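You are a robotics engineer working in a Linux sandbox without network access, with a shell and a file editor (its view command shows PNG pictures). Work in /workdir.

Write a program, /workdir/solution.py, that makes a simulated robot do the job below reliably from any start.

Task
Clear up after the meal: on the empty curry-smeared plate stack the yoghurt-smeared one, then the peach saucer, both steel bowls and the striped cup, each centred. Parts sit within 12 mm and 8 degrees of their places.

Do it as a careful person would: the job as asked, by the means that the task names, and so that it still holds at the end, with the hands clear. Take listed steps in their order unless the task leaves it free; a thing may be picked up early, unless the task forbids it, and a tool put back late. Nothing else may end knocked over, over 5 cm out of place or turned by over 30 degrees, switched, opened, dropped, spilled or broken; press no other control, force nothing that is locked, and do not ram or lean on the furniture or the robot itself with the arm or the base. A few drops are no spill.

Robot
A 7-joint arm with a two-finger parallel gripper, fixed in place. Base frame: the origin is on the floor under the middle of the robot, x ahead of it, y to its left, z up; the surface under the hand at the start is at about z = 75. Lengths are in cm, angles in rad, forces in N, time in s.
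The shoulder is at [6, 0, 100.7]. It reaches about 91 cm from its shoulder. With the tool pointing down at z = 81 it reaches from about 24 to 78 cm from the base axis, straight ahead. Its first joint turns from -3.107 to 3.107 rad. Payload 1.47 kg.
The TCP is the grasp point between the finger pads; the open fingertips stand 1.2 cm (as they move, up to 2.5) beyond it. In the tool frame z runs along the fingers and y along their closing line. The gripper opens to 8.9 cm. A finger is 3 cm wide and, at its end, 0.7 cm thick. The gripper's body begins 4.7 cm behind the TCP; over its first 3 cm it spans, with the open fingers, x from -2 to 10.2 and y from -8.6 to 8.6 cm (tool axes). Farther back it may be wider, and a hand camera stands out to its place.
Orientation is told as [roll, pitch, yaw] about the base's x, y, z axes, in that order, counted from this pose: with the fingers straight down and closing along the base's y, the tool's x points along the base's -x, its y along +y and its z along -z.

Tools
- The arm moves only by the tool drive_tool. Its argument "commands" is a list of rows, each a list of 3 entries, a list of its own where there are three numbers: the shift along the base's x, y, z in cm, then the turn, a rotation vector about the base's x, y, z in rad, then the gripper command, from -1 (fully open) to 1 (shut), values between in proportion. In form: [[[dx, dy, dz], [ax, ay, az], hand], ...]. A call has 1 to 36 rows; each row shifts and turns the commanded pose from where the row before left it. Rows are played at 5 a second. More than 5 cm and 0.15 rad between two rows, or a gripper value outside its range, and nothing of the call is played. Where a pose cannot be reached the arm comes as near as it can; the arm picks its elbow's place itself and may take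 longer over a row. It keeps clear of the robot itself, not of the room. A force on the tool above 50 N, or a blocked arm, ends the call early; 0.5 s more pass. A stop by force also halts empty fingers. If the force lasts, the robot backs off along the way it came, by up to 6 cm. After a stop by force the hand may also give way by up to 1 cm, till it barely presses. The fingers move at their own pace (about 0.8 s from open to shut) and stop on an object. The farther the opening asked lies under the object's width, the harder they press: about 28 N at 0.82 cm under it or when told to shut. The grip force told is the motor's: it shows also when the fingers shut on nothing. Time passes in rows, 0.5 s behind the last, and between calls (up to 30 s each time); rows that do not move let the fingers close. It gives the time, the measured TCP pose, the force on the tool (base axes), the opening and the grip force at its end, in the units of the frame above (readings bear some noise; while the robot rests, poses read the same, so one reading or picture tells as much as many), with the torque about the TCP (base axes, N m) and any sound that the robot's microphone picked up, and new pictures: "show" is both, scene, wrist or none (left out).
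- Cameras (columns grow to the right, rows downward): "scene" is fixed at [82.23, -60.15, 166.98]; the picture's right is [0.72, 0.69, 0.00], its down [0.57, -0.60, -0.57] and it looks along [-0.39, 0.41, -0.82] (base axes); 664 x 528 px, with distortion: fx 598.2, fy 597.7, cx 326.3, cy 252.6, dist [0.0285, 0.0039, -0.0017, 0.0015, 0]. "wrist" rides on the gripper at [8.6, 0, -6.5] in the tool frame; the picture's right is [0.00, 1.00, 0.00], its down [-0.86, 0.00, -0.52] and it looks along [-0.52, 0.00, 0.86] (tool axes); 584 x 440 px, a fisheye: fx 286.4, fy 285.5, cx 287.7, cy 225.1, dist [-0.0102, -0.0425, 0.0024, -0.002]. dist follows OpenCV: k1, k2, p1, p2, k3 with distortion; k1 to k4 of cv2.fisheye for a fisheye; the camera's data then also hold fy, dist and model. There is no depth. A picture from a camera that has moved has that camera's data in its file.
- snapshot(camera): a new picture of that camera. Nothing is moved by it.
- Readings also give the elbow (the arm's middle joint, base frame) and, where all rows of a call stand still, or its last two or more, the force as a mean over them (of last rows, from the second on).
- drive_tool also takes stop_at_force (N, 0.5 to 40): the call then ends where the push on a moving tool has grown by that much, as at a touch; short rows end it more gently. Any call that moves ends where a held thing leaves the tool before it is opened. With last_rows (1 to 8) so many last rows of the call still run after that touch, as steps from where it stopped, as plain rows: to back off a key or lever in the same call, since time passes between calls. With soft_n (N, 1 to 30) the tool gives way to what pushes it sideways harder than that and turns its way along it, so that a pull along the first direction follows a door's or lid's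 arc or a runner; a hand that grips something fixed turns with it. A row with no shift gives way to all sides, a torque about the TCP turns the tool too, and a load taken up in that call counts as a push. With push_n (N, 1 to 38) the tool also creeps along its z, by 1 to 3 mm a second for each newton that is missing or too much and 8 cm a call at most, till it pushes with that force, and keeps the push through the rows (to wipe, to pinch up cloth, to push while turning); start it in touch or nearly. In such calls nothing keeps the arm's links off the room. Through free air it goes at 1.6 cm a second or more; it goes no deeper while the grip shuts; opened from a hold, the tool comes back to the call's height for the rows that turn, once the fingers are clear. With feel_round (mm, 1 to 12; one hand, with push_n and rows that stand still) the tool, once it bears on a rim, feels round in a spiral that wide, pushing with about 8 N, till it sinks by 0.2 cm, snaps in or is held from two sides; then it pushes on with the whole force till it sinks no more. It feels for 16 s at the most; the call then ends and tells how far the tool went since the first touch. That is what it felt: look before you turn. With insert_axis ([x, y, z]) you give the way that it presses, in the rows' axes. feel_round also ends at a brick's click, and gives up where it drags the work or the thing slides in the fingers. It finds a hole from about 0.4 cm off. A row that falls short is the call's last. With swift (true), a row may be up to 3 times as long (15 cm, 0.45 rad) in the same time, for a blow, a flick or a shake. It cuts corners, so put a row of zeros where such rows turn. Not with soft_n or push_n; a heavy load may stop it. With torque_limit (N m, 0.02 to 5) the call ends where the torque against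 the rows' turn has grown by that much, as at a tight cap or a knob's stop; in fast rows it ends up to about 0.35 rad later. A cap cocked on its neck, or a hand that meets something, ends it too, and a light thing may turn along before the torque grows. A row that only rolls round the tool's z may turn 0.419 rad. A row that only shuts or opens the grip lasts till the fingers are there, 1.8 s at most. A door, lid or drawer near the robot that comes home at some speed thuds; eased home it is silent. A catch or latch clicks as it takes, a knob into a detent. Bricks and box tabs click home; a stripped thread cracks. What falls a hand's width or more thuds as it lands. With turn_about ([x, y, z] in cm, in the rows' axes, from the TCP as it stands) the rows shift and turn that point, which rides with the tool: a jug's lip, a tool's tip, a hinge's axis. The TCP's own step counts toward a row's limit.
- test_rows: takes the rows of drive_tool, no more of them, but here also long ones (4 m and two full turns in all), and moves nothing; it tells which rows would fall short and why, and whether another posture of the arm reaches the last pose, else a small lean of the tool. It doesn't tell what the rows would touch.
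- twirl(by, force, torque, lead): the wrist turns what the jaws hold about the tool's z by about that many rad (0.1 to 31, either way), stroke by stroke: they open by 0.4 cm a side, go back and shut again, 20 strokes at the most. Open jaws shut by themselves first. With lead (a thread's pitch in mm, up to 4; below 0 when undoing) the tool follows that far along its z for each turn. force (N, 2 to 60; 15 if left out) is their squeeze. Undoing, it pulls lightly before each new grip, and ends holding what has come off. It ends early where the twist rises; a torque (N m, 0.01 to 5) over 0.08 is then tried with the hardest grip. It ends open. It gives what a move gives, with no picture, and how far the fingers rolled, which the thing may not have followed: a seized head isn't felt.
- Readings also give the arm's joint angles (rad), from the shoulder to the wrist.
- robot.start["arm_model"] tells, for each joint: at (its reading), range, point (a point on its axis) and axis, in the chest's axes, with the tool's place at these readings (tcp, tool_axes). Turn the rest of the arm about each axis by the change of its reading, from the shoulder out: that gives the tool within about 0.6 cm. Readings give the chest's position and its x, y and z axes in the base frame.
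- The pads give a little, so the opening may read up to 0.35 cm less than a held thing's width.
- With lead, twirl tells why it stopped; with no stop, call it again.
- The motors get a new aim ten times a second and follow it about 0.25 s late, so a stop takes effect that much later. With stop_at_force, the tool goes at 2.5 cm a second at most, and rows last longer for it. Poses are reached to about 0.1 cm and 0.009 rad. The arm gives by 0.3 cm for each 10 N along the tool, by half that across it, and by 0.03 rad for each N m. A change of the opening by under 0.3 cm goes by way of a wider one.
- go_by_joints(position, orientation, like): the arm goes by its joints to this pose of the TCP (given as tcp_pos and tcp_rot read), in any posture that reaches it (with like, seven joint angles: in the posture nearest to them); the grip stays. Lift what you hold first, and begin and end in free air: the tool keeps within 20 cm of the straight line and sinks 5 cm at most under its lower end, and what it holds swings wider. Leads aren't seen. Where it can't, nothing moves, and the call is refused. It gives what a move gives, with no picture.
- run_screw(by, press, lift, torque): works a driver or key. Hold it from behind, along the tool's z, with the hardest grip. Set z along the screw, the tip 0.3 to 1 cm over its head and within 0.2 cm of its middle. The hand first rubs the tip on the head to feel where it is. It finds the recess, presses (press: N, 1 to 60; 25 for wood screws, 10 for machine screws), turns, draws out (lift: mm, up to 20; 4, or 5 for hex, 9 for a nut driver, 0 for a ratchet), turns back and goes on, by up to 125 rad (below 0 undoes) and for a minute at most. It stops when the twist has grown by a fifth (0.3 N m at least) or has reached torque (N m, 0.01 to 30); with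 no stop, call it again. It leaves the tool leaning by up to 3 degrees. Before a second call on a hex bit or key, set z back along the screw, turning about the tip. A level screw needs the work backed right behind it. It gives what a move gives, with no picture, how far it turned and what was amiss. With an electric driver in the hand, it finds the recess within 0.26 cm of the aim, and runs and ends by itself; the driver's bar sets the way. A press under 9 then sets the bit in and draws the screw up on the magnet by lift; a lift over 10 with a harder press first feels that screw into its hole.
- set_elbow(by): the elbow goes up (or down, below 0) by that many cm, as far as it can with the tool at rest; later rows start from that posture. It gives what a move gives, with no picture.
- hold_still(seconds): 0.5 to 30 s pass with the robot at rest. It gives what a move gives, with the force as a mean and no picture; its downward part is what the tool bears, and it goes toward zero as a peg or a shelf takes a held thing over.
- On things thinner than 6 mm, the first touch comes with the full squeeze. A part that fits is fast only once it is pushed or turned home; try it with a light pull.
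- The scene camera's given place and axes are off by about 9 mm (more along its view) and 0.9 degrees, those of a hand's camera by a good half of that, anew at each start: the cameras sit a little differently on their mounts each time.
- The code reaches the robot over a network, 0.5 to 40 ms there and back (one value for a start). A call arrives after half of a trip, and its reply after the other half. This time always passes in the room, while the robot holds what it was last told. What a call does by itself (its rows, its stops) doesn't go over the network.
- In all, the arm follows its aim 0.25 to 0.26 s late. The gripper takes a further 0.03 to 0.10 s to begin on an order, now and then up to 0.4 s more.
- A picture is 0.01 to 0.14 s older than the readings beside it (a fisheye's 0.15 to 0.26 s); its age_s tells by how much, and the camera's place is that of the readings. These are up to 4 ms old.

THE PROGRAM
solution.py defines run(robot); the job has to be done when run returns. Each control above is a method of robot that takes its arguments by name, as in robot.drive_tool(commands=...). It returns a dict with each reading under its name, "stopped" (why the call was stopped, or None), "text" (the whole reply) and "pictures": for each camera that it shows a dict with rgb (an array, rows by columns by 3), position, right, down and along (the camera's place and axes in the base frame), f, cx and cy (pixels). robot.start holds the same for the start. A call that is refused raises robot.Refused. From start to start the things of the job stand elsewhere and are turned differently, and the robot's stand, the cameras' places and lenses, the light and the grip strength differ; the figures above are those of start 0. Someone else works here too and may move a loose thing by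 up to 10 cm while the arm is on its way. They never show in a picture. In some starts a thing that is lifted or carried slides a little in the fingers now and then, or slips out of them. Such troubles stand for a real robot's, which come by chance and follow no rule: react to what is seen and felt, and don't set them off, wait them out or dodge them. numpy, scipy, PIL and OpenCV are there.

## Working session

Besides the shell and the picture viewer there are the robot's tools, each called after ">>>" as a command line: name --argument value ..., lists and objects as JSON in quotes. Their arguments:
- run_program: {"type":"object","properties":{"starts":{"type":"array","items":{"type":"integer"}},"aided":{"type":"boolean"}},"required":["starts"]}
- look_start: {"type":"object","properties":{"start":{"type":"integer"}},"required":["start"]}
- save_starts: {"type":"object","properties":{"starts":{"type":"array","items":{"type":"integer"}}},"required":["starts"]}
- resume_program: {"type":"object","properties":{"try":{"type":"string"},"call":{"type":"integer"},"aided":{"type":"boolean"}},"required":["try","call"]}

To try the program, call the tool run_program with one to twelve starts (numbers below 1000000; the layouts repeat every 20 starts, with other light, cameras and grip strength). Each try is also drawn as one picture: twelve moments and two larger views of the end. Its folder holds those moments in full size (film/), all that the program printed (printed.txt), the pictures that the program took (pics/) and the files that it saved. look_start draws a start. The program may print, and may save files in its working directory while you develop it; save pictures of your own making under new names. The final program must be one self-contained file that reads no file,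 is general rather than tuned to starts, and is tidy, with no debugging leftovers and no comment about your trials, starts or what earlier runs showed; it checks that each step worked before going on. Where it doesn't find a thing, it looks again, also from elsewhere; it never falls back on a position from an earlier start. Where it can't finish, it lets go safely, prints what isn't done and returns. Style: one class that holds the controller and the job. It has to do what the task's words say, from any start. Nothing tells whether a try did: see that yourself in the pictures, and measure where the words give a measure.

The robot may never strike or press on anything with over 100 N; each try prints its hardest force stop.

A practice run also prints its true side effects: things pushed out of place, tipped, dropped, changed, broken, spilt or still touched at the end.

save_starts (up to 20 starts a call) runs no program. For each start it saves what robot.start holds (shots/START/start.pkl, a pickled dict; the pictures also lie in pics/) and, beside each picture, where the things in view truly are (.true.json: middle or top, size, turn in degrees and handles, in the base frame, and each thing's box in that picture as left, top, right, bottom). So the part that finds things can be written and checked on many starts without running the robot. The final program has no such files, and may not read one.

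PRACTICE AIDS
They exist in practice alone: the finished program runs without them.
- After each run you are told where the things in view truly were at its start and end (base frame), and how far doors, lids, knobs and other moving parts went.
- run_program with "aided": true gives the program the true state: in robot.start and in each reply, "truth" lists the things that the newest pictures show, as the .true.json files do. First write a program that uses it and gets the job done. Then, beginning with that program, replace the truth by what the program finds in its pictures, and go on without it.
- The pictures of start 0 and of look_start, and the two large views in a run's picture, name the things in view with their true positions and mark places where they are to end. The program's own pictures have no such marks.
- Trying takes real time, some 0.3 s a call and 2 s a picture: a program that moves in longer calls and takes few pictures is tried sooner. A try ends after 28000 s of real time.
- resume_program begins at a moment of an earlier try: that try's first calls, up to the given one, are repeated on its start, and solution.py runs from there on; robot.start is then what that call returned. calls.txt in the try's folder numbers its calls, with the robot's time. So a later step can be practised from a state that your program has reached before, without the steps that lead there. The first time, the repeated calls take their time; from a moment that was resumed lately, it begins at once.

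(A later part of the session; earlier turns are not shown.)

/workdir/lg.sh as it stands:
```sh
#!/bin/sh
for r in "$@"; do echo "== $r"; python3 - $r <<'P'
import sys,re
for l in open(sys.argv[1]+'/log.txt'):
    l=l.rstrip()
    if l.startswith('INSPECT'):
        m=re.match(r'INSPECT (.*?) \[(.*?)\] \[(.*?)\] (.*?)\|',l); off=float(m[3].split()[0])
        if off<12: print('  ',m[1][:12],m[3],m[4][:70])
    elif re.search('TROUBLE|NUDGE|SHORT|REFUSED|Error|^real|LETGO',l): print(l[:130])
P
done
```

>>> run_program --starts '[40,44,45,46,47,48,49,51,53,55,57,58]' --aided true

```text
start 40: the program ran to its end; ended at 432 s after 244 calls; force stops 0; side effects: none; picture: runs/013_start40/film.png
truly, at the start (base frame, cm): curry plate middle [55.1, -0.9, 76.4], turned -95.0 degrees; yoghurt plate middle [41.8, -14.2, 76.4], turned -60.0 degrees; peach saucer middle [75.6, -4.9, 76.1], turned -143.0 degrees; steel bowl middle [9.5, -43.6, 76.5], turned -125.0 degrees; steel bowl middle [48.0, -53.5, 76.5], turned -137.0 degrees; striped cup middle [29.0, -25.3, 78.4], turned -125.0 degrees; jug lid middle [55.2, -36.8, 99.7], turned -43.0 degrees; jug lid middle [62.2, -20.1, 97.0], turned -17.0 degrees; water jug middle [53.6, -35.3, 86.9], turned -43.0 degrees; water jug middle [59.8, -19.4, 85.9], turned -17.0 degrees; paper scrap middle [26.7, -33.4, 75.1], its own corners [[29.3, -31.2, 75.0], [23.8, -31.7, 75.0], [24.2, -35.6, 75.0], [29.6, -35.2, 75.0]], 100% lying open; newspaper sheet middle [27.7, -43.4, 75.1], its own corners [[36.8, -34.1, 75.1], [20.4, -32.8, 75.2], [18.7, -52.7, 75.0], [35.1, -54.1, 75.3]], 100% lying open
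truly, at the end (base frame, cm): curry plate middle [55.1, -1.0, 76.4], turned -95.0 degrees; yoghurt plate middle [55.1, -1.0, 76.9], turned -73.0 degrees; peach saucer middle [55.4, -0.6, 77.1], turned -144.0 degrees; steel bowl middle [55.2, -0.8, 78.8], turned -79.0 degrees; steel bowl middle [55.2, -0.9, 78.0], turned 87.0 degrees; striped cup middle [55.0, -2.2, 81.1], turned -95.0 degrees; jug lid middle [62.2, -20.1, 97.0], turned -17.0 degrees; water jug middle [59.8, -19.4, 85.9], turned -17.0 degrees; holder cap middle [61.5, 11.4, 76.4], turned -94.0 degrees; toothpick holder middle [64.9, 11.4, 76.4], turned -91.0 degrees; jug lid middle [55.2, -36.8, 99.7], turned -43.0 degrees; water jug middle [53.6, -35.3, 86.9], turned -43.0 degrees; pizza box inner wall middle [78.2, 11.0, 75.1], turned to -0.0 degrees (shut 90.0, open 0.0); pizza box wall top middle [80.3, 13.1, 75.1], turned to -0.0 degrees (shut 90.0, open 0.0); chicken scrap middle [84.7, -18.5, 76.5], turned -162.0 degrees; pizza box front wall middle [82.4, 15.2, 75.1], turned to -0.0 degrees (shut 90.0, open 0.0)
truly, parts that move: pizza box inner wall turns from 90 (shut) to 0 (open) degrees: -0 at the start, -0 to -0 on the way, -0 at the end; pizza box left front ear turns from 90 (shut) to 0 (open) degrees: -0 at the start, -0 to -0 on the way, -0 at the end; pizza box wall top turns from 90 (shut) to 0 (open) degrees: -0 at the start, -0 to -0 on the way, -0 at the end; pizza box front wall turns from 90 (shut) to 0 (open) degrees: -0 at the start, -0 to -0 on the way, -0 at the end; pizza box right front ear turns from 90 (shut) to 0 (open) degrees: -0 at the start, -0 to -0 on the way, -0 at the end; pizza box left side turns from 90 (shut) to 0 (open) degrees: 0 at the start, 0 to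 0 on the way, 0 at the end
first steel bowl: the first steel bowl has been moved
All dishes are stacked on the curry plate.

start 44: the program ran to its end; ended at 399 s after 229 calls; force stops 0; side effects: none; picture: runs/013_start44/film.png
truly, at the start (base frame, cm): curry plate middle [29.6, 33.3, 76.4], turned -50.0 degrees; yoghurt plate middle [29.6, 14.5, 76.4], turned -15.0 degrees; peach saucer middle [42.7, 45.4, 76.1], turned -99.0 degrees; steel bowl middle [27.2, -27.3, 76.5], turned -93.0 degrees; steel bowl middle [64.3, -8.2, 76.5], turned -93.0 degrees; striped cup middle [28.6, -2.9, 78.4], turned -91.0 degrees; jug lid middle [48.2, 24.8, 97.0], turned 28.0 degrees; water jug middle [46.0, 23.6, 85.9], turned 28.0 degrees; jug lid middle [55.1, 8.0, 99.7], turned 2.0 degrees; water jug middle [52.9, 7.9, 86.9], turned 2.0 degrees; holder cap middle [25.5, 46.6, 76.4], turned -49.0 degrees; toothpick holder middle [27.9, 48.9, 76.4], turned -46.0 degrees; chicken scrap middle [63.0, 41.8, 76.5], turned -117.0 degrees; chicken scrap middle [65.1, 39.1, 76.7], turned -70.0 degrees; chicken bone middle [64.5, 41.1, 76.6], turned -142.0 degrees; chicken scrap middle [67.2, 40.5, 76.5], turned -105.0 degrees
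truly, at the end (base frame, cm): curry plate middle [29.7, 33.3, 76.4], turned -50.0 degrees; yoghurt plate middle [29.8, 33.2, 77.1], turned -15.0 degrees; peach saucer middle [29.6, 33.7, 77.3], turned -99.0 degrees; steel bowl middle [30.0, 33.4, 79.0], turned -48.0 degrees; steel bowl middle [30.0, 33.4, 78.2], turned 126.0 degrees; striped cup middle [29.3, 34.4, 81.2], turned 105.0 degrees; jug lid middle [48.2, 24.8, 97.0], turned 28.0 degrees; holder cap middle [25.5, 46.6, 76.4], turned -49.0 degrees; toothpick holder middle [27.9, 48.9, 76.4], turned -46.0 degrees; water jug middle [46.0, 23.6, 85.9], turned 28.0 degrees; pizza box inner wall middle [37.5, 58.1, 75.1], turned to -0.0 degrees (shut 90.0, open 0.0); pizza box wall top middle [37.5, 61.0, 75.1], turned to -0.0 degrees (shut 90.0, open 0.0); pizza box left front ear middle [25.7, 64.1, 75.1], turned to -0.0 degrees (shut 90.0, open 0.0); pizza box front wall middle [37.5, 64.0, 75.1], turned to -0.0 degrees (shut 90.0, open 0.0); jug lid middle [55.1, 8.0, 99.7], turned 2.0 degrees; water jug middle [52.9, 7.9, 86.9], turned 2.0 degrees
truly, parts that move: pizza box inner wall turns from 90 (shut) to 0 (open) degrees: -0 at the start, -0 to -0 on the way, -0 at the end; pizza box wall top turns from 90 (shut) to 0 (open) degrees: -0 at the start, -0 to -0 on the way, -0 at the end; pizza box left front ear turns from 90 (shut) to 0 (open) degrees: -0 at the start, -0 to -0 on the way, -0 at the end; pizza box front wall turns from 90 (shut) to 0 (open) degrees: -0 at the start, -0 to -0 on the way, -0 at the end; pizza box right front ear turns from 90 (shut) to 0 (open) degrees: -0 at the start, -0 to -0 on the way, -0 at the end; pizza box left side turns from 90 (shut) to 0 (open) degrees: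 0 at the start, 0 to 0 on the way, 0 at the end
striped cup: the striped cup slipped out
All dishes are stacked on the curry plate.

start 45: the program did not end by itself; ended at 254 s after 157 calls; force stops 0; side effects: none; picture: runs/013_start45/film.png
truly, at the start (base frame, cm): curry plate middle [65.7, 2.6, 76.4], turned -95.0 degrees; yoghurt plate middle [52.4, -10.6, 76.4], turned -60.0 degrees; peach saucer middle [86.4, 0.4, 76.1], turned -139.0 degrees; steel bowl middle [21.7, -37.8, 76.5], turned -135.0 degrees; steel bowl middle [57.9, -48.3, 76.5], turned -132.0 degrees; striped cup middle [39.6, -21.8, 78.4], turned -125.0 degrees; jug lid middle [72.8, -16.6, 97.0], turned -17.0 degrees; jug lid middle [65.8, -33.3, 99.7], turned -43.0 degrees; water jug middle [70.4, -15.8, 85.9], turned -17.0 degrees; water jug middle [64.2, -31.8, 86.9], turned -43.0 degrees; paper scrap middle [37.3, -29.9, 75.1], its own corners [[39.9, -27.7, 75.0], [34.4, -28.1, 75.0], [34.8, -32.1, 75.0], [40.3, -31.7, 75.0]], 100% lying open
truly, at the end (base frame, cm): curry plate middle [65.7, 2.5, 76.4], turned -95.0 degrees; yoghurt plate middle [65.8, 2.4, 77.1], turned -60.0 degrees; peach saucer middle [66.0, 2.0, 77.3], turned -127.0 degrees; steel bowl middle [21.7, -37.8, 76.5], turned -135.0 degrees; steel bowl middle [65.6, 2.3, 78.2], turned 92.0 degrees; striped cup middle [39.6, -21.8, 78.4], turned -125.0 degrees; plastic wrapper middle [27.3, -48.5, 75.2], its own corners [[30.0, -41.4, 75.5], [20.3, -51.4, 75.2], [24.6, -55.5, 75.0], [34.3, -45.5, 75.2]], 100% lying open; newspaper sheet middle [38.3, -39.9, 75.1], its own corners [[47.4, -30.6, 75.1], [31.0, -29.2, 75.2], [29.3, -49.1, 75.0], [45.7, -50.5, 75.3]], 100%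 lying open; paper scrap middle [37.3, -29.9, 75.1], its own corners [[39.9, -27.7, 75.0], [34.4, -28.1, 75.0], [34.8, -32.1, 75.0], [40.3, -31.7, 75.0]], 100% lying open; bread cloth middle [35.6, -57.6, 76.1], its own corners [[41.7, -54.0, 75.2], [34.6, -48.5, 75.6], [32.1, -64.7, 70.5], [44.2, -56.7, 75.8]], 31% lying open
truly, parts that move: pizza box inner wall turns from 90 (shut) to 0 (open) degrees: -0 at the start, -0 to -0 on the way, -0 at the end; pizza box left front ear turns from 90 (shut) to 0 (open) degrees: -0 at the start, -0 to -0 on the way, -0 at the end; pizza box wall top turns from 90 (shut) to 0 (open) degrees: -0 at the start, -0 to -0 on the way, -0 at the end; pizza box front wall turns from 90 (shut) to 0 (open) degrees: -0 at the start, -0 to -0 on the way, -0 at the end; pizza box right front ear turns from 90 (shut) to 0 (open) degrees: -0 at the start, -0 to -0 on the way, -0 at the end; pizza box left side turns from 90 (shut) to 0 (open) degrees: 0 at the start, 0 to 0 on the way, 0 at the end
peach saucer: the peach saucer has been moved

start 46: the program ran to its end; ended at 367 s after 209 calls; force stops 0; side effects: none; picture: runs/013_start46/film.png
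truly, at the start (base frame, cm): curry plate middle [51.5, -4.4, 76.4], turned -95.0 degrees; yoghurt plate middle [38.3, -17.7, 76.4], turned -60.0 degrees; peach saucer middle [70.2, -6.7, 76.1], turned -128.0 degrees; steel bowl middle [8.6, -45.8, 76.5], turned -137.0 degrees; steel bowl middle [47.2, -60.2, 76.5], turned 29.0 degrees; striped cup middle [25.5, -28.9, 78.4], turned -125.0 degrees; jug lid middle [51.7, -40.4, 99.7], turned -43.0 degrees; water jug middle [50.1, -38.8, 86.9], turned -43.0 degrees; jug lid middle [58.7, -23.7, 97.0], turned -17.0 degrees; water jug middle [56.3, -22.9, 85.9], turned -17.0 degrees; paper scrap middle [23.2, -37.0, 75.1], its own corners [[25.8, -34.7, 75.0], [20.3, -35.2, 75.0], [20.6, -39.2, 75.0], [26.1, -38.7, 75.0]], 100% lying open; newspaper sheet middle [24.2, -46.9, 75.1], its own corners [[33.2, -37.7, 75.1], [16.8, -36.3, 75.2], [15.2, -56.2, 75.0], [31.6, -57.6, 75.3]], 100% lying open; plastic wrapper middle [13.2, -55.5, 75.2], its own corners [[15.9, -48.5, 75.5], [6.2, -58.5, 75.2], [10.5, -62.6, 75.0], [20.2, -52.6, 75.2]], 100% lying open; bread cloth middle [21.5, -64.7, 76.1], its own corners [[27.6, -61.0, 75.2], [20.5, -55.5, 75.6], [18.0, -71.8, 70.5], [30.1, -63.8, 75.8]], 31% lying open
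truly, at the end (base frame, cm): curry plate middle [51.5, -4.6, 76.4], turned -95.0 degrees; yoghurt plate middle [51.5, -4.6, 76.9], turned -73.0 degrees; peach saucer middle [51.7, -4.1, 77.1], turned -128.0 degrees; steel bowl middle [51.6, -4.0, 78.7], turned -84.0 degrees; steel bowl middle [51.6, -4.0, 78.0], turned -107.0 degrees; striped cup middle [51.3, -5.5, 80.9], turned -79.0 degrees; jug lid middle [58.7, -23.7, 97.0], turned -17.0 degrees; water jug middle [56.3, -22.9, 85.9], turned -17.0 degrees; holder cap middle [58.0, 7.9, 76.4], turned -94.0 degrees; toothpick holder middle [61.4, 7.8, 76.4], turned -91.0 degrees; jug lid middle [51.7, -40.4, 99.7], turned -43.0 degrees; pizza box inner wall middle [74.7, 7.5, 75.1], turned to -0.0 degrees (shut 90.0, open 0.0); water jug middle [50.1, -38.8, 86.9], turned -43.0 degrees; pizza box wall top middle [76.7, 9.6, 75.1], turned to -0.0 degrees (shut 90.0, open 0.0); chicken scrap middle [81.2, -22.0, 76.5], turned -162.0 degrees; pizza box front wall middle [78.8, 11.7, 75.1], turned to -0.0 degrees (shut 90.0, open 0.0)
truly, parts that move: pizza box inner wall turns from 90 (shut) to 0 (open) degrees: -0 at the start, -0 to -0 on the way, -0 at the end; pizza box left front ear turns from 90 (shut) to 0 (open) degrees: -0 at the start, -0 to -0 on the way, -0 at the end; pizza box wall top turns from 90 (shut) to 0 (open) degrees: -0 at the start, -0 to -0 on the way, -0 at the end; pizza box front wall turns from 90 (shut) to 0 (open) degrees: -0 at the start, -0 to -0 on the way, -0 at the end; pizza box right front ear turns from 90 (shut) to 0 (open) degrees: -0 at the start, -0 to -0 on the way, -0 at the end; pizza box left side turns from 90 (shut) to 0 (open) degrees: 0 at the start, 0 to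 0 on the way, 0 at the end
All dishes are stacked on the curry plate.

start 47: the program did not end by itself; ended at 258 s after 146 calls; force stops 0; side effects: none; picture: runs/013_start47/film.png
truly, at the start (base frame, cm): curry plate middle [29.6, 38.3, 76.4], turned -50.0 degrees; yoghurt plate middle [29.6, 19.5, 76.4], turned -15.0 degrees; peach saucer middle [44.0, 50.6, 76.1], turned -93.0 degrees; steel bowl middle [29.1, -24.4, 76.5], turned -97.0 degrees; steel bowl middle [54.6, -2.8, 76.5], turned -88.0 degrees; striped cup middle [28.4, 2.5, 78.4], turned -84.0 degrees; holder cap middle [25.5, 51.6, 76.4], turned -49.0 degrees; toothpick holder middle [27.9, 53.9, 76.4], turned -46.0 degrees; jug lid middle [48.2, 29.8, 97.0], turned 28.0 degrees; pizza box left front ear middle [25.7, 69.1, 75.1], turned to -0.0 degrees (shut 90.0, open 0.0); pizza box inner wall middle [37.5, 63.1, 75.1], turned to -0.0 degrees (shut 90.0, open 0.0); water jug middle [46.0, 28.6, 85.9], turned 28.0 degrees; pizza box wall top middle [37.5, 66.0, 75.1], turned to -0.0 degrees (shut 90.0, open 0.0); pizza box front wall middle [37.5, 69.0, 75.1], turned to -0.0 degrees (shut 90.0, open 0.0); pizza box left side middle [25.7, 81.3, 75.1], turned to 0.0 degrees (shut 90.0, open 0.0)
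truly, at the end (base frame, cm): curry plate middle [29.7, 38.2, 76.4], turned -50.0 degrees; yoghurt plate middle [29.7, 38.1, 77.1], turned -13.0 degrees; peach saucer middle [29.4, 38.5, 77.2], turned -106.0 degrees; steel bowl middle [29.1, -24.4, 76.5], turned -97.0 degrees; steel bowl middle [29.7, 38.5, 78.2], turned 165.0 degrees; striped cup middle [28.4, 2.5, 78.4], turned -84.0 degrees; plastic wrapper middle [38.6, -25.0, 75.2], its own corners [[35.5, -18.1, 75.5], [35.7, -32.0, 75.2], [41.7, -31.9, 75.0], [41.4, -18.0, 75.2]], 100% lying open; newspaper sheet middle [40.3, -11.1, 75.1], its own corners [[40.1, 1.8, 75.1], [27.6, -8.8, 75.2], [40.5, -24.0, 75.0], [53.0, -13.4, 75.3]], 100% lying open; paper scrap middle [32.5, -4.7, 75.1], its own corners [[32.8, -1.4, 75.0], [29.2, -5.5, 75.0], [32.3, -8.1, 75.0], [35.8, -3.9, 75.0]], 100% lying open; bread cloth middle [50.9, -25.6, 76.1], its own corners [[52.6, -18.7, 75.2], [43.7, -19.8, 75.6], [53.5, -33.1, 70.5], [56.4, -18.9, 75.8]], 31% lying open; bread bowl middle [67.0, -21.5, 77.3], turned -90.0 degrees
truly, parts that move: pizza box left front ear turns from 90 (shut) to 0 (open) degrees: -0 at the start, -0 to -0 on the way, -0 at the end; pizza box inner wall turns from 90 (shut) to 0 (open) degrees: -0 at the start, -0 to -0 on the way, -0 at the end; pizza box wall top turns from 90 (shut) to 0 (open) degrees: -0 at the start, -0 to -0 on the way, -0 at the end; pizza box front wall turns from 90 (shut) to 0 (open) degrees: -0 at the start, -0 to -0 on the way, -0 at the end; pizza box left side turns from 90 (shut) to 0 (open) degrees: 0 at the start, 0 to 0 on the way, 0 at the end; pizza box right front ear turns from 90 (shut) to 0 (open) degrees: -0 at the start, -0 to -0 on the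 way, -0 at the end; pizza box right side turns from 90 (shut) to 0 (open) degrees: 0 at the start, 0 to 0 on the way, 0 at the end
peach saucer: the peach saucer has been moved

start 48: the program ran to its end; ended at 391 s after 227 calls; force stops 0; side effects: none; picture: runs/013_start48/film.png
truly, at the start (base frame, cm): curry plate middle [29.6, 33.3, 76.4], turned -50.0 degrees; yoghurt plate middle [29.6, 14.5, 76.4], turned -15.0 degrees; peach saucer middle [45.0, 46.4, 76.1], turned -79.0 degrees; steel bowl middle [28.9, -30.7, 76.5], turned -107.0 degrees; steel bowl middle [66.6, -8.3, 76.5], turned -103.0 degrees; striped cup middle [28.4, -2.4, 78.4], turned -80.0 degrees; jug lid middle [48.2, 24.8, 97.0], turned 28.0 degrees; holder cap middle [25.5, 46.6, 76.4], turned -49.0 degrees; toothpick holder middle [27.9, 48.9, 76.4], turned -46.0 degrees; water jug middle [46.0, 23.6, 85.9], turned 28.0 degrees; pizza box inner wall middle [37.5, 58.1, 75.1], turned to -0.0 degrees (shut 90.0, open 0.0); pizza box left front ear middle [25.7, 64.1, 75.1], turned to -0.0 degrees (shut 90.0, open 0.0); pizza box wall top middle [37.5, 61.0, 75.1], turned to -0.0 degrees (shut 90.0, open 0.0); pizza box front wall middle [37.5, 64.0, 75.1], turned to -0.0 degrees (shut 90.0, open 0.0)
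truly, at the end (base frame, cm): curry plate middle [29.7, 33.2, 76.4], turned -50.0 degrees; yoghurt plate middle [29.8, 33.1, 77.1], turned -13.0 degrees; peach saucer middle [29.5, 33.2, 77.2], turned -62.0 degrees; steel bowl middle [30.2, 32.9, 78.8], turned -63.0 degrees; steel bowl middle [30.2, 32.9, 78.2], turned 162.0 degrees; striped cup middle [29.8, 34.0, 81.1], turned 100.0 degrees; jug lid middle [48.2, 24.8, 97.0], turned 28.0 degrees; holder cap middle [25.5, 46.6, 76.4], turned -49.0 degrees; toothpick holder middle [27.9, 48.9, 76.4], turned -46.0 degrees; water jug middle [46.0, 23.6, 85.9], turned 28.0 degrees; pizza box inner wall middle [37.5, 58.1, 75.1], turned to -0.0 degrees (shut 90.0, open 0.0); pizza box wall top middle [37.5, 61.0, 75.1], turned to -0.0 degrees (shut 90.0, open 0.0); pizza box left front ear middle [25.7, 64.1, 75.1], turned to -0.0 degrees (shut 90.0, open 0.0); pizza box front wall middle [37.5, 64.0, 75.1], turned to -0.0 degrees (shut 90.0, open 0.0); jug lid middle [55.1, 8.0, 99.7], turned 2.0 degrees; water jug middle [52.9, 7.9, 86.9], turned 2.0 degrees
truly, parts that move: pizza box inner wall turns from 90 (shut) to 0 (open) degrees: -0 at the start, -0 to -0 on the way, -0 at the end; pizza box left front ear turns from 90 (shut) to 0 (open) degrees: -0 at the start, -0 to -0 on the way, -0 at the end; pizza box wall top turns from 90 (shut) to 0 (open) degrees: -0 at the start, -0 to -0 on the way, -0 at the end; pizza box front wall turns from 90 (shut) to 0 (open) degrees: -0 at the start, -0 to -0 on the way, -0 at the end; pizza box right front ear turns from 90 (shut) to 0 (open) degrees: -0 at the start, -0 to -0 on the way, -0 at the end; pizza box right side turns from 90 (shut) to 0 (open) degrees: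 0 at the start, 0 to 0 on the way, 0 at the end; pizza box left side turns from 90 (shut) to 0 (open) degrees: 0 at the start, 0 to 0 on the way, 0 at the end
peach saucer: the peach saucer has been moved
All dishes are stacked on the curry plate.

start 49: the program ran to its end; ended at 397 s after 224 calls; force stops 0; side effects: none; picture: runs/013_start49/film.png
truly, at the start (base frame, cm): curry plate middle [29.6, 38.3, 76.4], turned -50.0 degrees; yoghurt plate middle [29.6, 19.5, 76.4], turned -15.0 degrees; peach saucer middle [46.9, 51.1, 76.1], turned -90.0 degrees; steel bowl middle [27.5, -22.8, 76.5], turned -80.0 degrees; steel bowl middle [61.4, -2.7, 76.5], turned -92.0 degrees; striped cup middle [28.4, 2.6, 78.4], turned -80.0 degrees; jug lid middle [55.1, 13.0, 99.7], turned 2.0 degrees; jug lid middle [48.2, 29.8, 97.0], turned 28.0 degrees; water jug middle [52.9, 12.9, 86.9], turned 2.0 degrees; water jug middle [46.0, 28.6, 85.9], turned 28.0 degrees; paper scrap middle [32.5, -4.7, 75.1], its own corners [[32.8, -1.4, 75.0], [29.2, -5.5, 75.0], [32.3, -8.1, 75.0], [35.8, -3.9, 75.0]], 100% lying open; newspaper sheet middle [40.3, -11.1, 75.1], its own corners [[40.1, 1.8, 75.1], [27.6, -8.8, 75.2], [40.5, -24.0, 75.0], [53.0, -13.4, 75.3]], 100% lying open
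truly, at the end (base frame, cm): curry plate middle [29.7, 38.2, 76.4], turned -50.0 degrees; yoghurt plate middle [29.7, 38.1, 77.1], turned -13.0 degrees; peach saucer middle [29.6, 38.7, 77.2], turned -104.0 degrees; steel bowl middle [29.1, 38.0, 78.8], turned -33.0 degrees; steel bowl middle [29.1, 38.0, 78.2], turned 147.0 degrees; striped cup middle [29.6, 39.0, 81.1], turned 89.0 degrees; jug lid middle [48.2, 29.8, 97.0], turned 28.0 degrees; water jug middle [46.0, 28.6, 85.9], turned 28.0 degrees; holder cap middle [25.5, 51.6, 76.4], turned -49.0 degrees; toothpick holder middle [27.9, 53.9, 76.4], turned -46.0 degrees; jug lid middle [55.1, 13.0, 99.7], turned 2.0 degrees; water jug middle [52.9, 12.9, 86.9], turned 2.0 degrees; pizza box inner wall middle [37.5, 63.1, 75.1], turned to -0.0 degrees (shut 90.0, open 0.0); pizza box wall top middle [37.5, 66.0, 75.1], turned to -0.0 degrees (shut 90.0, open 0.0); chicken scrap middle [63.0, 46.8, 76.5], turned -117.0 degrees; pizza box left front ear middle [25.7, 69.1, 75.1], turned to -0.0 degrees (shut 90.0, open 0.0)
truly, parts that move: pizza box inner wall turns from 90 (shut) to 0 (open) degrees: -0 at the start, -0 to -0 on the way, -0 at the end; pizza box wall top turns from 90 (shut) to 0 (open) degrees: -0 at the start, -0 to -0 on the way, -0 at the end; pizza box left front ear turns from 90 (shut) to 0 (open) degrees: -0 at the start, -0 to -0 on the way, -0 at the end; pizza box front wall turns from 90 (shut) to 0 (open) degrees: -0 at the start, -0 to -0 on the way, -0 at the end; pizza box right front ear turns from 90 (shut) to 0 (open) degrees: -0 at the start, -0 to -0 on the way, -0 at the end; pizza box left side turns from 90 (shut) to 0 (open) degrees: 0 at the start, 0 to 0 on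 the way, 0 at the end
first steel bowl: the first steel bowl has been moved
All dishes are stacked on the curry plate.

start 51: the program did not end by itself; ended at 161 s after 103 calls; force stops 0; side effects: katori is still touched; picture: runs/013_start51/film.png
truly, at the start (base frame, cm): curry plate middle [58.6, 2.6, 76.4], turned -95.0 degrees; yoghurt plate middle [45.4, -10.6, 76.4], turned -60.0 degrees; peach saucer middle [79.6, 0.5, 76.1], turned -126.0 degrees; steel bowl middle [14.6, -39.9, 76.5], turned -134.0 degrees; steel bowl middle [49.6, -48.7, 76.5], turned -135.0 degrees; striped cup middle [32.5, -21.8, 78.4], turned -125.0 degrees; holder cap middle [65.1, 15.0, 76.4], turned -94.0 degrees; toothpick holder middle [68.4, 14.9, 76.4], turned -91.0 degrees; pizza box left front ear middle [77.6, 27.2, 75.1], turned to -0.0 degrees (shut 90.0, open 0.0); jug lid middle [65.8, -16.6, 97.0], turned -17.0 degrees; water jug middle [63.4, -15.8, 85.9], turned -17.0 degrees; pizza box inner wall middle [81.7, 14.6, 75.1], turned to -0.0 degrees (shut 90.0, open 0.0); pizza box wall top middle [83.8, 16.6, 75.1], turned to -0.0 degrees (shut 90.0, open 0.0)
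truly, at the end (base frame, cm): curry plate middle [58.7, 2.5, 76.4], turned -95.0 degrees; yoghurt plate middle [58.7, 2.4, 77.1], turned -58.0 degrees; peach saucer middle [58.6, 2.7, 77.2], turned -126.0 degrees; steel bowl middle [14.6, -39.9, 76.5], turned -134.0 degrees; steel bowl middle [32.7, -43.5, 79.6], turned -46.0 degrees; striped cup middle [32.5, -21.8, 78.4], turned -125.0 degrees; newspaper sheet middle [31.3, -39.9, 75.1], its own corners [[40.3, -30.6, 75.1], [23.9, -29.2, 75.2], [22.2, -49.1, 75.0], [38.6, -50.5, 75.3]], 100% lying open; bread cloth middle [28.5, -57.6, 76.1], its own corners [[34.6, -54.0, 75.2], [27.6, -48.5, 75.6], [25.0, -64.7, 70.5], [37.2, -56.7, 75.8]], 31% lying open; plastic wrapper middle [20.2, -48.5, 75.2], its own corners [[22.9, -41.4, 75.5], [13.3, -51.4, 75.2], [17.5, -55.5, 75.0], [27.2, -45.5, 75.2]], 100% lying open; paper scrap middle [30.3, -29.9, 75.1], its own corners [[32.8, -27.7, 75.0], [27.4, -28.1, 75.0], [27.7, -32.1, 75.0], [33.2, -31.7, 75.0]], 100% lying open; bread bowl middle [42.8, -66.1, 77.3], turned -135.0 degrees; water jug middle [57.1, -31.8, 86.9], turned -43.0 degrees; jug lid middle [58.8, -33.3, 99.7], turned -43.0 degrees; water jug middle [63.4, -15.8, 85.9], turned -17.0 degrees
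truly, parts that move: pizza box left front ear turns from 90 (shut) to 0 (open) degrees: -0 at the start, -0 to -0 on the way, -0 at the end; pizza box inner wall turns from 90 (shut) to 0 (open) degrees: -0 at the start, -0 to -0 on the way, -0 at the end; pizza box wall top turns from 90 (shut) to 0 (open) degrees: -0 at the start, -0 to -0 on the way, -0 at the end; pizza box front wall turns from 90 (shut) to 0 (open) degrees: -0 at the start, -0 to -0 on the way, -0 at the end; pizza box right front ear turns from 90 (shut) to 0 (open) degrees: -0 at the start, -0 to -0 on the way, -0 at the end; pizza box left side turns from 90 (shut) to 0 (open) degrees: 0 at the start, 0 to 0 on the way, 0 at the end

start 53: the program ran to its end; ended at 376 s after 213 calls; force stops 0; side effects: none; picture: runs/013_start53/film.png
truly, at the start (base frame, cm): curry plate middle [58.6, -4.4, 76.4], turned -95.0 degrees; yoghurt plate middle [45.4, -17.7, 76.4], turned -60.0 degrees; peach saucer middle [76.7, -7.2, 76.1], turned -135.0 degrees; steel bowl middle [14.4, -48.0, 76.5], turned -131.0 degrees; steel bowl middle [47.8, -54.7, 76.5], turned 43.0 degrees; striped cup middle [32.5, -28.9, 78.4], turned -125.0 degrees; holder cap middle [65.1, 7.9, 76.4], turned -94.0 degrees; toothpick holder middle [68.4, 7.8, 76.4], turned -91.0 degrees; jug lid middle [65.8, -23.7, 97.0], turned -17.0 degrees; pizza box left front ear middle [77.6, 20.1, 75.1], turned to -0.0 degrees (shut 90.0, open 0.0); water jug middle [63.4, -22.9, 85.9], turned -17.0 degrees; pizza box inner wall middle [81.7, 7.5, 75.1], turned to -0.0 degrees (shut 90.0, open 0.0); pizza box wall top middle [83.8, 9.6, 75.1], turned to -0.0 degrees (shut 90.0, open 0.0)
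truly, at the end (base frame, cm): curry plate middle [58.6, -4.4, 76.4], turned -95.0 degrees; yoghurt plate middle [58.6, -4.4, 76.9], turned -73.0 degrees; peach saucer middle [58.7, -4.0, 77.1], turned -150.0 degrees; steel bowl middle [58.8, -3.7, 78.6], turned -96.0 degrees; steel bowl middle [58.8, -3.7, 78.0], turned -96.0 degrees; striped cup middle [59.0, -5.3, 80.9], turned -80.0 degrees; jug lid middle [65.8, -23.7, 97.0], turned -17.0 degrees; water jug middle [63.4, -22.9, 85.9], turned -17.0 degrees; holder cap middle [65.1, 7.9, 76.4], turned -94.0 degrees; toothpick holder middle [68.4, 7.8, 76.4], turned -91.0 degrees; jug lid middle [58.8, -40.4, 99.7], turned -43.0 degrees; pizza box inner wall middle [81.7, 7.5, 75.1], turned to -0.0 degrees (shut 90.0, open 0.0); water jug middle [57.1, -38.8, 86.9], turned -43.0 degrees; pizza box wall top middle [83.8, 9.6, 75.1], turned to -0.0 degrees (shut 90.0, open 0.0); pizza box front wall middle [85.9, 11.7, 75.1], turned to -0.0 degrees (shut 90.0, open 0.0); pizza box left front ear middle [77.6, 20.1, 75.1], turned to -0.0 degrees (shut 90.0, open 0.0)
truly, parts that move: pizza box left front ear turns from 90 (shut) to 0 (open) degrees: -0 at the start, -0 to -0 on the way, -0 at the end; pizza box inner wall turns from 90 (shut) to 0 (open) degrees: -0 at the start, -0 to -0 on the way, -0 at the end; pizza box wall top turns from 90 (shut) to 0 (open) degrees: -0 at the start, -0 to -0 on the way, -0 at the end; pizza box front wall turns from 90 (shut) to 0 (open) degrees: -0 at the start, -0 to -0 on the way, -0 at the end; pizza box right front ear turns from 90 (shut) to 0 (open) degrees: -0 at the start, -0 to -0 on the way, -0 at the end; pizza box left side turns from 90 (shut) to 0 (open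) degrees: 0 at the start, 0 to 0 on the way, 0 at the end
All dishes are stacked on the curry plate.

start 55: the program ran to its end; ended at 841 s after 567 calls; force stops 0; side effects: none; picture: runs/013_start55/film.png
truly, at the start (base frame, cm): curry plate middle [48.0, -0.9, 76.4], turned -95.0 degrees; yoghurt plate middle [34.8, -14.2, 76.4], turned -60.0 degrees; peach saucer middle [67.8, -2.5, 76.1], turned -129.0 degrees; steel bowl middle [3.0, -44.1, 76.5], turned -132.0 degrees; steel bowl middle [37.2, -47.5, 76.5], turned -132.0 degrees; striped cup middle [22.2, -25.1, 78.4], turned -132.0 degrees; jug lid middle [55.2, -20.1, 97.0], turned -17.0 degrees; water jug middle [52.7, -19.4, 85.9], turned -17.0 degrees; jug lid middle [48.2, -36.8, 99.7], turned -43.0 degrees; water jug middle [46.5, -35.3, 86.9], turned -43.0 degrees; holder cap middle [54.5, 11.4, 76.4], turned -94.0 degrees; toothpick holder middle [57.8, 11.4, 76.4], turned -91.0 degrees; pizza box inner wall middle [71.1, 11.0, 75.1], turned to -0.0 degrees (shut 90.0, open 0.0); chicken scrap middle [77.7, -18.5, 76.5], turned -162.0 degrees; chicken scrap middle [77.3, -21.9, 76.7], turned -115.0 degrees; chicken bone middle [78.2, -20.1, 76.6], turned 173.0 degrees
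truly, at the end (base frame, cm): curry plate middle [48.0, -0.9, 76.4], turned -95.0 degrees; yoghurt plate middle [48.1, -1.0, 77.1], turned -60.0 degrees; peach saucer middle [48.4, -0.5, 77.3], turned -127.0 degrees; steel bowl middle [50.8, 1.6, 79.5], turned -56.0 degrees; steel bowl middle [51.0, 1.7, 78.9], turned 124.0 degrees; striped cup middle [49.1, 1.9, 81.6], turned 117.0 degrees; jug lid middle [55.2, -20.1, 97.0], turned -17.0 degrees; holder cap middle [54.5, 11.4, 76.4], turned -94.0 degrees; toothpick holder middle [57.8, 11.4, 76.4], turned -91.0 degrees; water jug middle [52.7, -19.4, 85.9], turned -17.0 degrees; pizza box inner wall middle [71.1, 11.0, 75.1], turned to -0.0 degrees (shut 90.0, open 0.0); pizza box wall top middle [73.2, 13.1, 75.1], turned to -0.0 degrees (shut 90.0, open 0.0); pizza box left front ear middle [67.0, 23.6, 75.1], turned to -0.0 degrees (shut 90.0, open 0.0); pizza box front wall middle [75.3, 15.2, 75.1], turned to -0.0 degrees (shut 90.0, open 0.0); jug lid middle [48.2, -36.8, 99.7], turned -43.0 degrees; chicken scrap middle [77.7, -18.5, 76.5], turned -162.0 degrees
truly, parts that move: pizza box inner wall turns from 90 (shut) to 0 (open) degrees: -0 at the start, -0 to -0 on the way, -0 at the end; pizza box left front ear turns from 90 (shut) to 0 (open) degrees: -0 at the start, -0 to -0 on the way, -0 at the end; pizza box wall top turns from 90 (shut) to 0 (open) degrees: -0 at the start, -0 to -0 on the way, -0 at the end; pizza box front wall turns from 90 (shut) to 0 (open) degrees: -0 at the start, -0 to -0 on the way, -0 at the end; pizza box right front ear turns from 90 (shut) to 0 (open) degrees: -0 at the start, -0 to -0 on the way, -0 at the end; pizza box left side turns from 90 (shut) to 0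 (open) degrees: 0 at the start, 0 to 0 on the way, 0 at the end; pizza box right side turns from 90 (shut) to 0 (open) degrees: 0 at the start, 0 to 0 on the way, 0 at the end
striped cup: the striped cup didn't meet the stack at its height
striped cup: the striped cup isn't to be seen
striped cup: the striped cup isn't to be seen
striped cup: the striped cup isn't to be seen
striped cup: the striped cup isn't to be seen
striped cup: the striped cup isn't to be seen
Stopped: the striped cup doesn't sit in its place. Not stacked: striped cup.

start 57: the program ran to its end; ended at 334 s after 188 calls; force stops 0; side effects: none; picture: runs/013_start57/film.png
truly, at the start (base frame, cm): curry plate middle [51.5, 2.6, 76.4], turned -95.0 degrees; yoghurt plate middle [38.3, -10.6, 76.4], turned -60.0 degrees; peach saucer middle [72.6, -1.1, 76.1], turned -143.0 degrees; steel bowl middle [7.1, -41.9, 76.5], turned -138.0 degrees; steel bowl middle [44.1, -49.4, 76.5], turned -151.0 degrees; striped cup middle [25.5, -21.8, 78.4], turned -125.0 degrees; jug lid middle [58.7, -16.6, 97.0], turned -17.0 degrees; water jug middle [56.3, -15.8, 85.9], turned -17.0 degrees; jug lid middle [51.7, -33.3, 99.7], turned -43.0 degrees; water jug middle [50.1, -31.8, 86.9], turned -43.0 degrees; holder cap middle [58.0, 14.9, 76.4], turned -94.0 degrees; paper scrap middle [23.2, -29.9, 75.1], its own corners [[25.8, -27.7, 75.0], [20.3, -28.1, 75.0], [20.6, -32.1, 75.0], [26.1, -31.7, 75.0]], 100% lying open; toothpick holder middle [61.4, 14.9, 76.4], turned -91.0 degrees; newspaper sheet middle [24.2, -39.9, 75.1], its own corners [[33.2, -30.6, 75.1], [16.8, -29.2, 75.2], [15.2, -49.1, 75.0], [31.6, -50.5, 75.3]], 100% lying open; potato piece middle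 [72.8, -37.0, 77.7], turned -173.0 degrees
truly, at the end (base frame, cm): curry plate middle [51.6, 2.5, 76.4], turned -95.0 degrees; yoghurt plate middle [51.5, 2.5, 77.1], turned -60.0 degrees; peach saucer middle [51.6, 2.9, 77.3], turned -156.0 degrees; steel bowl middle [51.7, 2.5, 78.8], turned -77.0 degrees; steel bowl middle [51.7, 2.5, 78.2], turned 103.0 degrees; striped cup middle [51.7, 3.4, 81.1], turned 85.0 degrees; jug lid middle [58.7, -16.6, 97.0], turned -17.0 degrees; water jug middle [56.3, -15.8, 85.9], turned -17.0 degrees; holder cap middle [58.0, 14.9, 76.4], turned -94.0 degrees; toothpick holder middle [61.4, 14.9, 76.4], turned -91.0 degrees; jug lid middle [51.7, -33.3, 99.7], turned -43.0 degrees; water jug middle [50.1, -31.8, 86.9], turned -43.0 degrees; pizza box inner wall middle [74.6, 14.6, 75.1], turned to -0.0 degrees (shut 90.0, open 0.0); pizza box wall top middle [76.7, 16.6, 75.1], turned to -0.0 degrees (shut 90.0, open 0.0); pizza box left front ear middle [70.5, 27.2, 75.1], turned to -0.0 degrees (shut 90.0, open 0.0); pizza box front wall middle [78.8, 18.8, 75.1], turned to -0.0 degrees (shut 90.0, open 0.0)
truly, parts that move: pizza box inner wall turns from 90 (shut) to 0 (open) degrees: -0 at the start, -0 to -0 on the way, -0 at the end; pizza box left front ear turns from 90 (shut) to 0 (open) degrees: -0 at the start, -0 to -0 on the way, -0 at the end; pizza box wall top turns from 90 (shut) to 0 (open) degrees: -0 at the start, -0 to -0 on the way, -0 at the end; pizza box front wall turns from 90 (shut) to 0 (open) degrees: -0 at the start, -0 to -0 on the way, -0 at the end; pizza box right front ear turns from 90 (shut) to 0 (open) degrees: -0 at the start, -0 to -0 on the way, -0 at the end; pizza box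 left side turns from 90 (shut) to 0 (open) degrees: 0 at the start, 0 to 0 on the way, 0 at the end
All dishes are stacked on the curry plate.

start 58: the program ran to its end; ended at 472 s after 283 calls; force stops 0; side effects: pick holder/cap came off; picture: runs/013_start58/film.png
truly, at the start (base frame, cm): curry plate middle [29.6, 38.3, 76.4], turned -50.0 degrees; yoghurt plate middle [29.6, 19.5, 76.4], turned -15.0 degrees; peach saucer middle [41.7, 51.0, 76.1], turned -98.0 degrees; steel bowl middle [29.2, -22.5, 76.5], turned -88.0 degrees; steel bowl middle [58.2, -4.6, 76.5], turned -88.0 degrees; striped cup middle [27.4, 2.3, 78.4], turned -84.0 degrees; jug lid middle [48.2, 29.8, 97.0], turned 28.0 degrees; jug lid middle [55.1, 13.0, 99.7], turned 2.0 degrees; water jug middle [46.0, 28.6, 85.9], turned 28.0 degrees; water jug middle [52.9, 12.9, 86.9], turned 2.0 degrees; paper scrap middle [32.5, -4.7, 75.1], its own corners [[32.8, -1.4, 75.0], [29.2, -5.5, 75.0], [32.3, -8.1, 75.0], [35.8, -3.9, 75.0]], 100% lying open; potato piece middle [72.7, 25.3, 77.7], turned -128.0 degrees
truly, at the end (base frame, cm): curry plate middle [29.7, 38.2, 76.4], turned -50.0 degrees; yoghurt plate middle [29.8, 38.3, 77.1], turned -14.0 degrees; peach saucer middle [29.5, 38.5, 77.2], turned -83.0 degrees; steel bowl middle [30.1, 38.4, 78.8], turned -24.0 degrees; steel bowl middle [30.1, 38.4, 78.2], turned 156.0 degrees; striped cup middle [31.3, 37.3, 81.1], turned -38.0 degrees; jug lid middle [48.2, 29.8, 97.0], turned 28.0 degrees; water jug middle [46.0, 28.6, 85.9], turned 28.0 degrees; holder cap middle [25.2, 52.0, 76.4], turned -46.0 degrees; toothpick holder middle [28.2, 54.9, 76.4], turned 139.0 degrees; jug lid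 middle [55.1, 13.0, 99.7], turned 2.0 degrees; water jug middle [52.9, 12.9, 86.9], turned 2.0 degrees; pizza box inner wall middle [37.5, 63.1, 75.1], turned to -0.0 degrees (shut 90.0, open 0.0); pizza box wall top middle [37.5, 66.0, 75.1], turned to -0.0 degrees (shut 90.0, open 0.0); chicken scrap middle [63.0, 46.8, 76.5], turned -117.0 degrees; pizza box left front ear middle [25.7, 69.1, 75.1], turned to -0.0 degrees (shut 90.0, open 0.0)
truly, parts that move: pizza box inner wall turns from 90 (shut) to 0 (open) degrees: -0 at the start, -0 to -0 on the way, -0 at the end; pizza box wall top turns from 90 (shut) to 0 (open) degrees: -0 at the start, -0 to -0 on the way, -0 at the end; pizza box left front ear turns from 90 (shut) to 0 (open) degrees: -0 at the start, -0 to -0 on the way, -0 at the end; pizza box front wall turns from 90 (shut) to 0 (open) degrees: -0 at the start, -0 to -0 on the way, -0 at the end; pizza box right front ear turns from 90 (shut) to 0 (open) degrees: -0 at the start, -0 to -0 on the way, -0 at the end
peach saucer: the hand met something on its way to the peach saucer
peach saucer: the hand met something on its way to the peach saucer
peach saucer: the hand met something on its way to the peach saucer
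peach saucer: the hand met something on its way to the peach saucer
All dishes are stacked on the curry plate.
```

```bash
cd /workdir
for n in 45 47 51; do echo == $n; ls -la runs/013_start$n | head -12; tail -3 runs/013_start$n/log.txt | cut -c1-170; tail -3 runs/013_start$n/printed.txt; tail -2 runs/013_start$n/calls.txt | cut -c1-200; done; free -m; nproc; df -h . | tail -1; grep real runs/013_*/log.txt
```

```text
== 45
total 1356
drwxr-xr-x  4 agent agent    4096 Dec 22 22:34 .
drwxr-xr-x 40 agent agent    4096 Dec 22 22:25 ..
-rw-r--r--  1 agent agent    3407 Jan  1  1970 calls.txt
drwxr-xr-x  2 agent agent    4096 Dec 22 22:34 film
-rw-r--r--  1 agent agent 1257738 Jan  1  1970 film.png
-rw-r--r--  1 agent agent   17541 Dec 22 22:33 log.txt
drwxr-xr-x  2 agent agent    4096 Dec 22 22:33 pics
-rw-r--r--  1 agent agent      46 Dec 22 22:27 printed.txt
-rw-r--r--  1 agent agent   74027 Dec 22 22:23 solution.py
   . go_by t 254.4 dt 3.3 [  9.75 -37.98  88.27] 2.63 [-1.2, -0.4, 0.4] q [-1.8   0.07 -0.12  2.38  0.89  1.26 -2.45] dq 0.12  
  find 52 second steel bowl q0.76 s0.76 seen1.00 d [ 0.17  0.09 -0.01]
INSPECT second steel bowl [ 21.54 -37.86  77.84] [59.78  0.  ] err [-0.16 -0.06  0.  ] tilt 0.0/0 | base err [-0.05 -0.04  0.12] tilt 2.0/2
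peach saucer: the peach saucer has been moved
156 254.4 s go_by_joints
157 254.4 s snapshot
== 47
total 1420
drwxr-xr-x  4 agent agent    4096 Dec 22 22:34 .
drwxr-xr-x 40 agent agent    4096 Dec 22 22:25 ..
-rw-r--r--  1 agent agent    3165 Jan  1  1970 calls.txt
drwxr-xr-x  2 agent agent    4096 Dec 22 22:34 film
-rw-r--r--  1 agent agent 1334738 Jan  1  1970 film.png
-rw-r--r--  1 agent agent   16087 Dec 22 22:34 log.txt
drwxr-xr-x  2 agent agent    4096 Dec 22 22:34 pics
-rw-r--r--  1 agent agent      46 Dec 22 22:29 printed.txt
-rw-r--r--  1 agent agent   74027 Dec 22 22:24 solution.py
   . go_by t 258.4 dt 1.5 [ 26.31 -27.42  92.79] 2.6 [0.4, -0.9, -0.8] q [-1.06 -0.29 -0.02  2.44  0.25  1.13  2.48] dq 0.02  
  find 49 second steel bowl q0.92 s0.92 seen1.00 d [-0.03  0.11 -0.11]
INSPECT second steel bowl [ 29.24 -24.36  77.84] [63.04  0.  ] err [0.14 0.04 0.  ] tilt 0.0/0 | base err [ 0.22  0.11 -0.11] tilt 1.0/1
peach saucer: the peach saucer has been moved
145 258.4 s go_by_joints
146 258.5 s snapshot
== 51
total 1360
drwxr-xr-x  4 agent agent    4096 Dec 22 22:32 .
drwxr-xr-x 40 agent agent    4096 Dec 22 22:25 ..
-rw-r--r--  1 agent agent    2174 Jan  1  1970 calls.txt
drwxr-xr-x  2 agent agent    4096 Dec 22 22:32 film
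-rw-r--r--  1 agent agent 1281646 Jan  1  1970 film.png
-rw-r--r--  1 agent agent   11618 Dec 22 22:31 log.txt
drwxr-xr-x  2 agent agent    4096 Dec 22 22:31 pics
-rw-r--r--  1 agent agent       0 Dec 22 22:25 printed.txt
-rw-r--r--  1 agent agent   74027 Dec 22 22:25 solution.py
  HAND 34 [-0.02  0.01 -0.02] 1.8 err [0.25 0.09 0.01] tilt 1.9/1
   . drive t 160.8 dt 8.3 [ 33.88 -48.06  81.56] 0.63 [0.4, 0.2, -0.8] q [-1.14  0.9   0.06  1.14  0.08  1.6  -1.37]   
  HAND 35 [-0.12  0.04 -0.  ] 1.5 err [-0.19  0.23  0.08] tilt 0.4/1
102 160.8 s drive_tool
103 160.8 s snapshot
               total        used        free      shared  buff/cache   available
Mem:            3984         265        3793          13          99        3718
Swap:              0           0           0
2
/dev/vda        252G  3.5G   78G   5% /
runs/013_start40/log.txt:real 843.3276970386505
runs/013_start44/log.txt:real 834.9554681777954
runs/013_start46/log.txt:real 810.0656287670135
runs/013_start48/log.txt:real 835.4896681308746
runs/013_start49/log.txt:real 802.4363167285919
runs/013_start53/log.txt:real 758.1852142810822
runs/013_start55/log.txt:real 1588.3254652023315
runs/013_start57/log.txt:real 739.9561071395874
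runs/013_start58/log.txt:real 916.098459482193
```

```bash
cd /workdir && sh lg.sh runs/013_start55 runs/013_start58 runs/013_start44 | grep -v 'All dishes\|^real'
```

```text
== runs/013_start55
  LETGO [-0.02 -0.46  1.65]
   yoghurt plat 0.11 1.9  err [ 0.14 -0.   -0.01] tilt 1.9/2 
  LETGO [ 0.03 -0.13  1.08]
   peach saucer 0.51 0.53 err [-0.01 -0.06  0.08] tilt 0.5/1 
  LETGO [ 0.07 -0.02  0.48]
   first steel  0.7  1.16 err [ 0.09  0.07 -0.07] tilt 1.2/1 
NUDGE first steel bowl
   first steel  0.67 0.32 err [0.13 0.03 0.14] tilt 0.3/1 
  LETGO [0.1  0.04 1.3 ]
   second steel 0.49 9.57 err [ 0.06 -0.2   0.06] tilt 9.6/11 
NUDGE second steel bowl
   second steel 0.56 2.69 err [ 0.06 -0.08  0.01] tilt 2.7/1 
TROUBLE striped cup: the striped cup didn't meet the stack at its height
  LETGO [-25.02 -22.69  -2.56]
  LETGO [-0.09 -0.05  1.05]
   striped cup 2.75 2.86 err [0.09 0.05 0.03] tilt 2.9/3 handle [ 0. 15. 30.]/63.0 
  LETGO [-0.07 -0.04  0.95]
   striped cup 2.71 7.65 err [ 0.06 -0.04 -0.01] tilt 7.7/8 handle [ 0. 15. 30.]/65.0 
  LETGO [-0.04 -0.1   0.96]
   striped cup 2.68 7.88 err [ 0.1  -0.06  0.06] tilt 7.9/7 handle [ 0. 15. 30.]/75.0 
  LETGO [ 0.07 -0.03  0.99]
   striped cup 2.78 6.29 err [0.   0.09 0.01] tilt 6.3/8 handle [ 0. 15. 30.]/85.0 
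  LETGO [ 0.01 -0.15  1.16]
   striped cup 2.9  4.81 err [0.11 0.22 0.06] tilt 4.8/8 handle [ 0. 15. 30.]/97.0 
  LETGO [ 0.09 -0.01  0.88]
TROUBLE striped cup: the striped cup isn't to be seen
TROUBLE striped cup: the striped cup isn't to be seen
TROUBLE striped cup: the striped cup isn't to be seen
TROUBLE striped cup: the striped cup isn't to be seen
TROUBLE striped cup: the striped cup isn't to be seen
TROUBLE Stopped: the striped cup doesn't sit in its place. Not stacked: striped cup.
== runs/013_start58
  LETGO [ 0.26 -0.34  1.73]
   yoghurt plat 0.43 0.49 err [0.18 0.13 0.3 ] tilt 0.5/1 
TROUBLE peach saucer: the hand met something on its way to the peach saucer
TROUBLE peach saucer: the hand met something on its way to the peach saucer
TROUBLE peach saucer: the hand met something on its way to the peach saucer
TROUBLE peach saucer: the hand met something on its way to the peach saucer
  LETGO [ 0.17 -0.02  0.46]
   peach saucer 0.45 1.74 err [0.11 0.02 0.03] tilt 1.7/1 
  LETGO [-0.02  0.04  0.33]
   first steel  0.47 1.31 err [ 0.16  0.08 -0.09] tilt 1.3/1 
  LETGO [0.06 0.05 1.26]
   second steel 0.73 9.49 err [0.13 0.02 0.21] tilt 9.5/8 
NUDGE second steel bowl
   second steel 0.45 9.52 err [ 0.18 -0.06  0.17] tilt 9.5/5 
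NUDGE second steel bowl
   second steel 0.53 1.94 err [0.15 0.01 0.06] tilt 1.9/1 
  LETGO [ 0.01 -0.01 -0.14]
   striped cup 0.6  2.38 err [ 0.12 -0.15 -0.13] tilt 2.4/1 handle [-38.86]/-38.0 
== runs/013_start44
  LETGO [ 0.28 -0.34  1.36]
   yoghurt plat 0.57 0.4  err [ 0.22 -0.06  0.22] tilt 0.4/1 
  LETGO [ 0.19 -0.16  0.59]
   peach saucer 0.49 1.8  err [ 0.02 -0.19  0.14] tilt 1.8/2 
  LETGO [-0.03  0.02  0.45]
   first steel  0.22 3.07 err [ 0.02 -0.15  0.07] tilt 3.1/2 
  LETGO [-0.06  0.08  0.88]
   second steel 0.62 4.55 err [-0.02 -0.27  0.08] tilt 4.6/2 
NUDGE second steel bowl
   second steel 0.48 2.81 err [ 0.01 -0.29  0.15] tilt 2.8/1 
TROUBLE striped cup: the striped cup slipped out
  LETGO [-0.05  0.   -0.32]
   striped cup 0.43 2.56 err [-0.04  0.    0.17] tilt 2.6/1 handle [108.07]/105.0 
```

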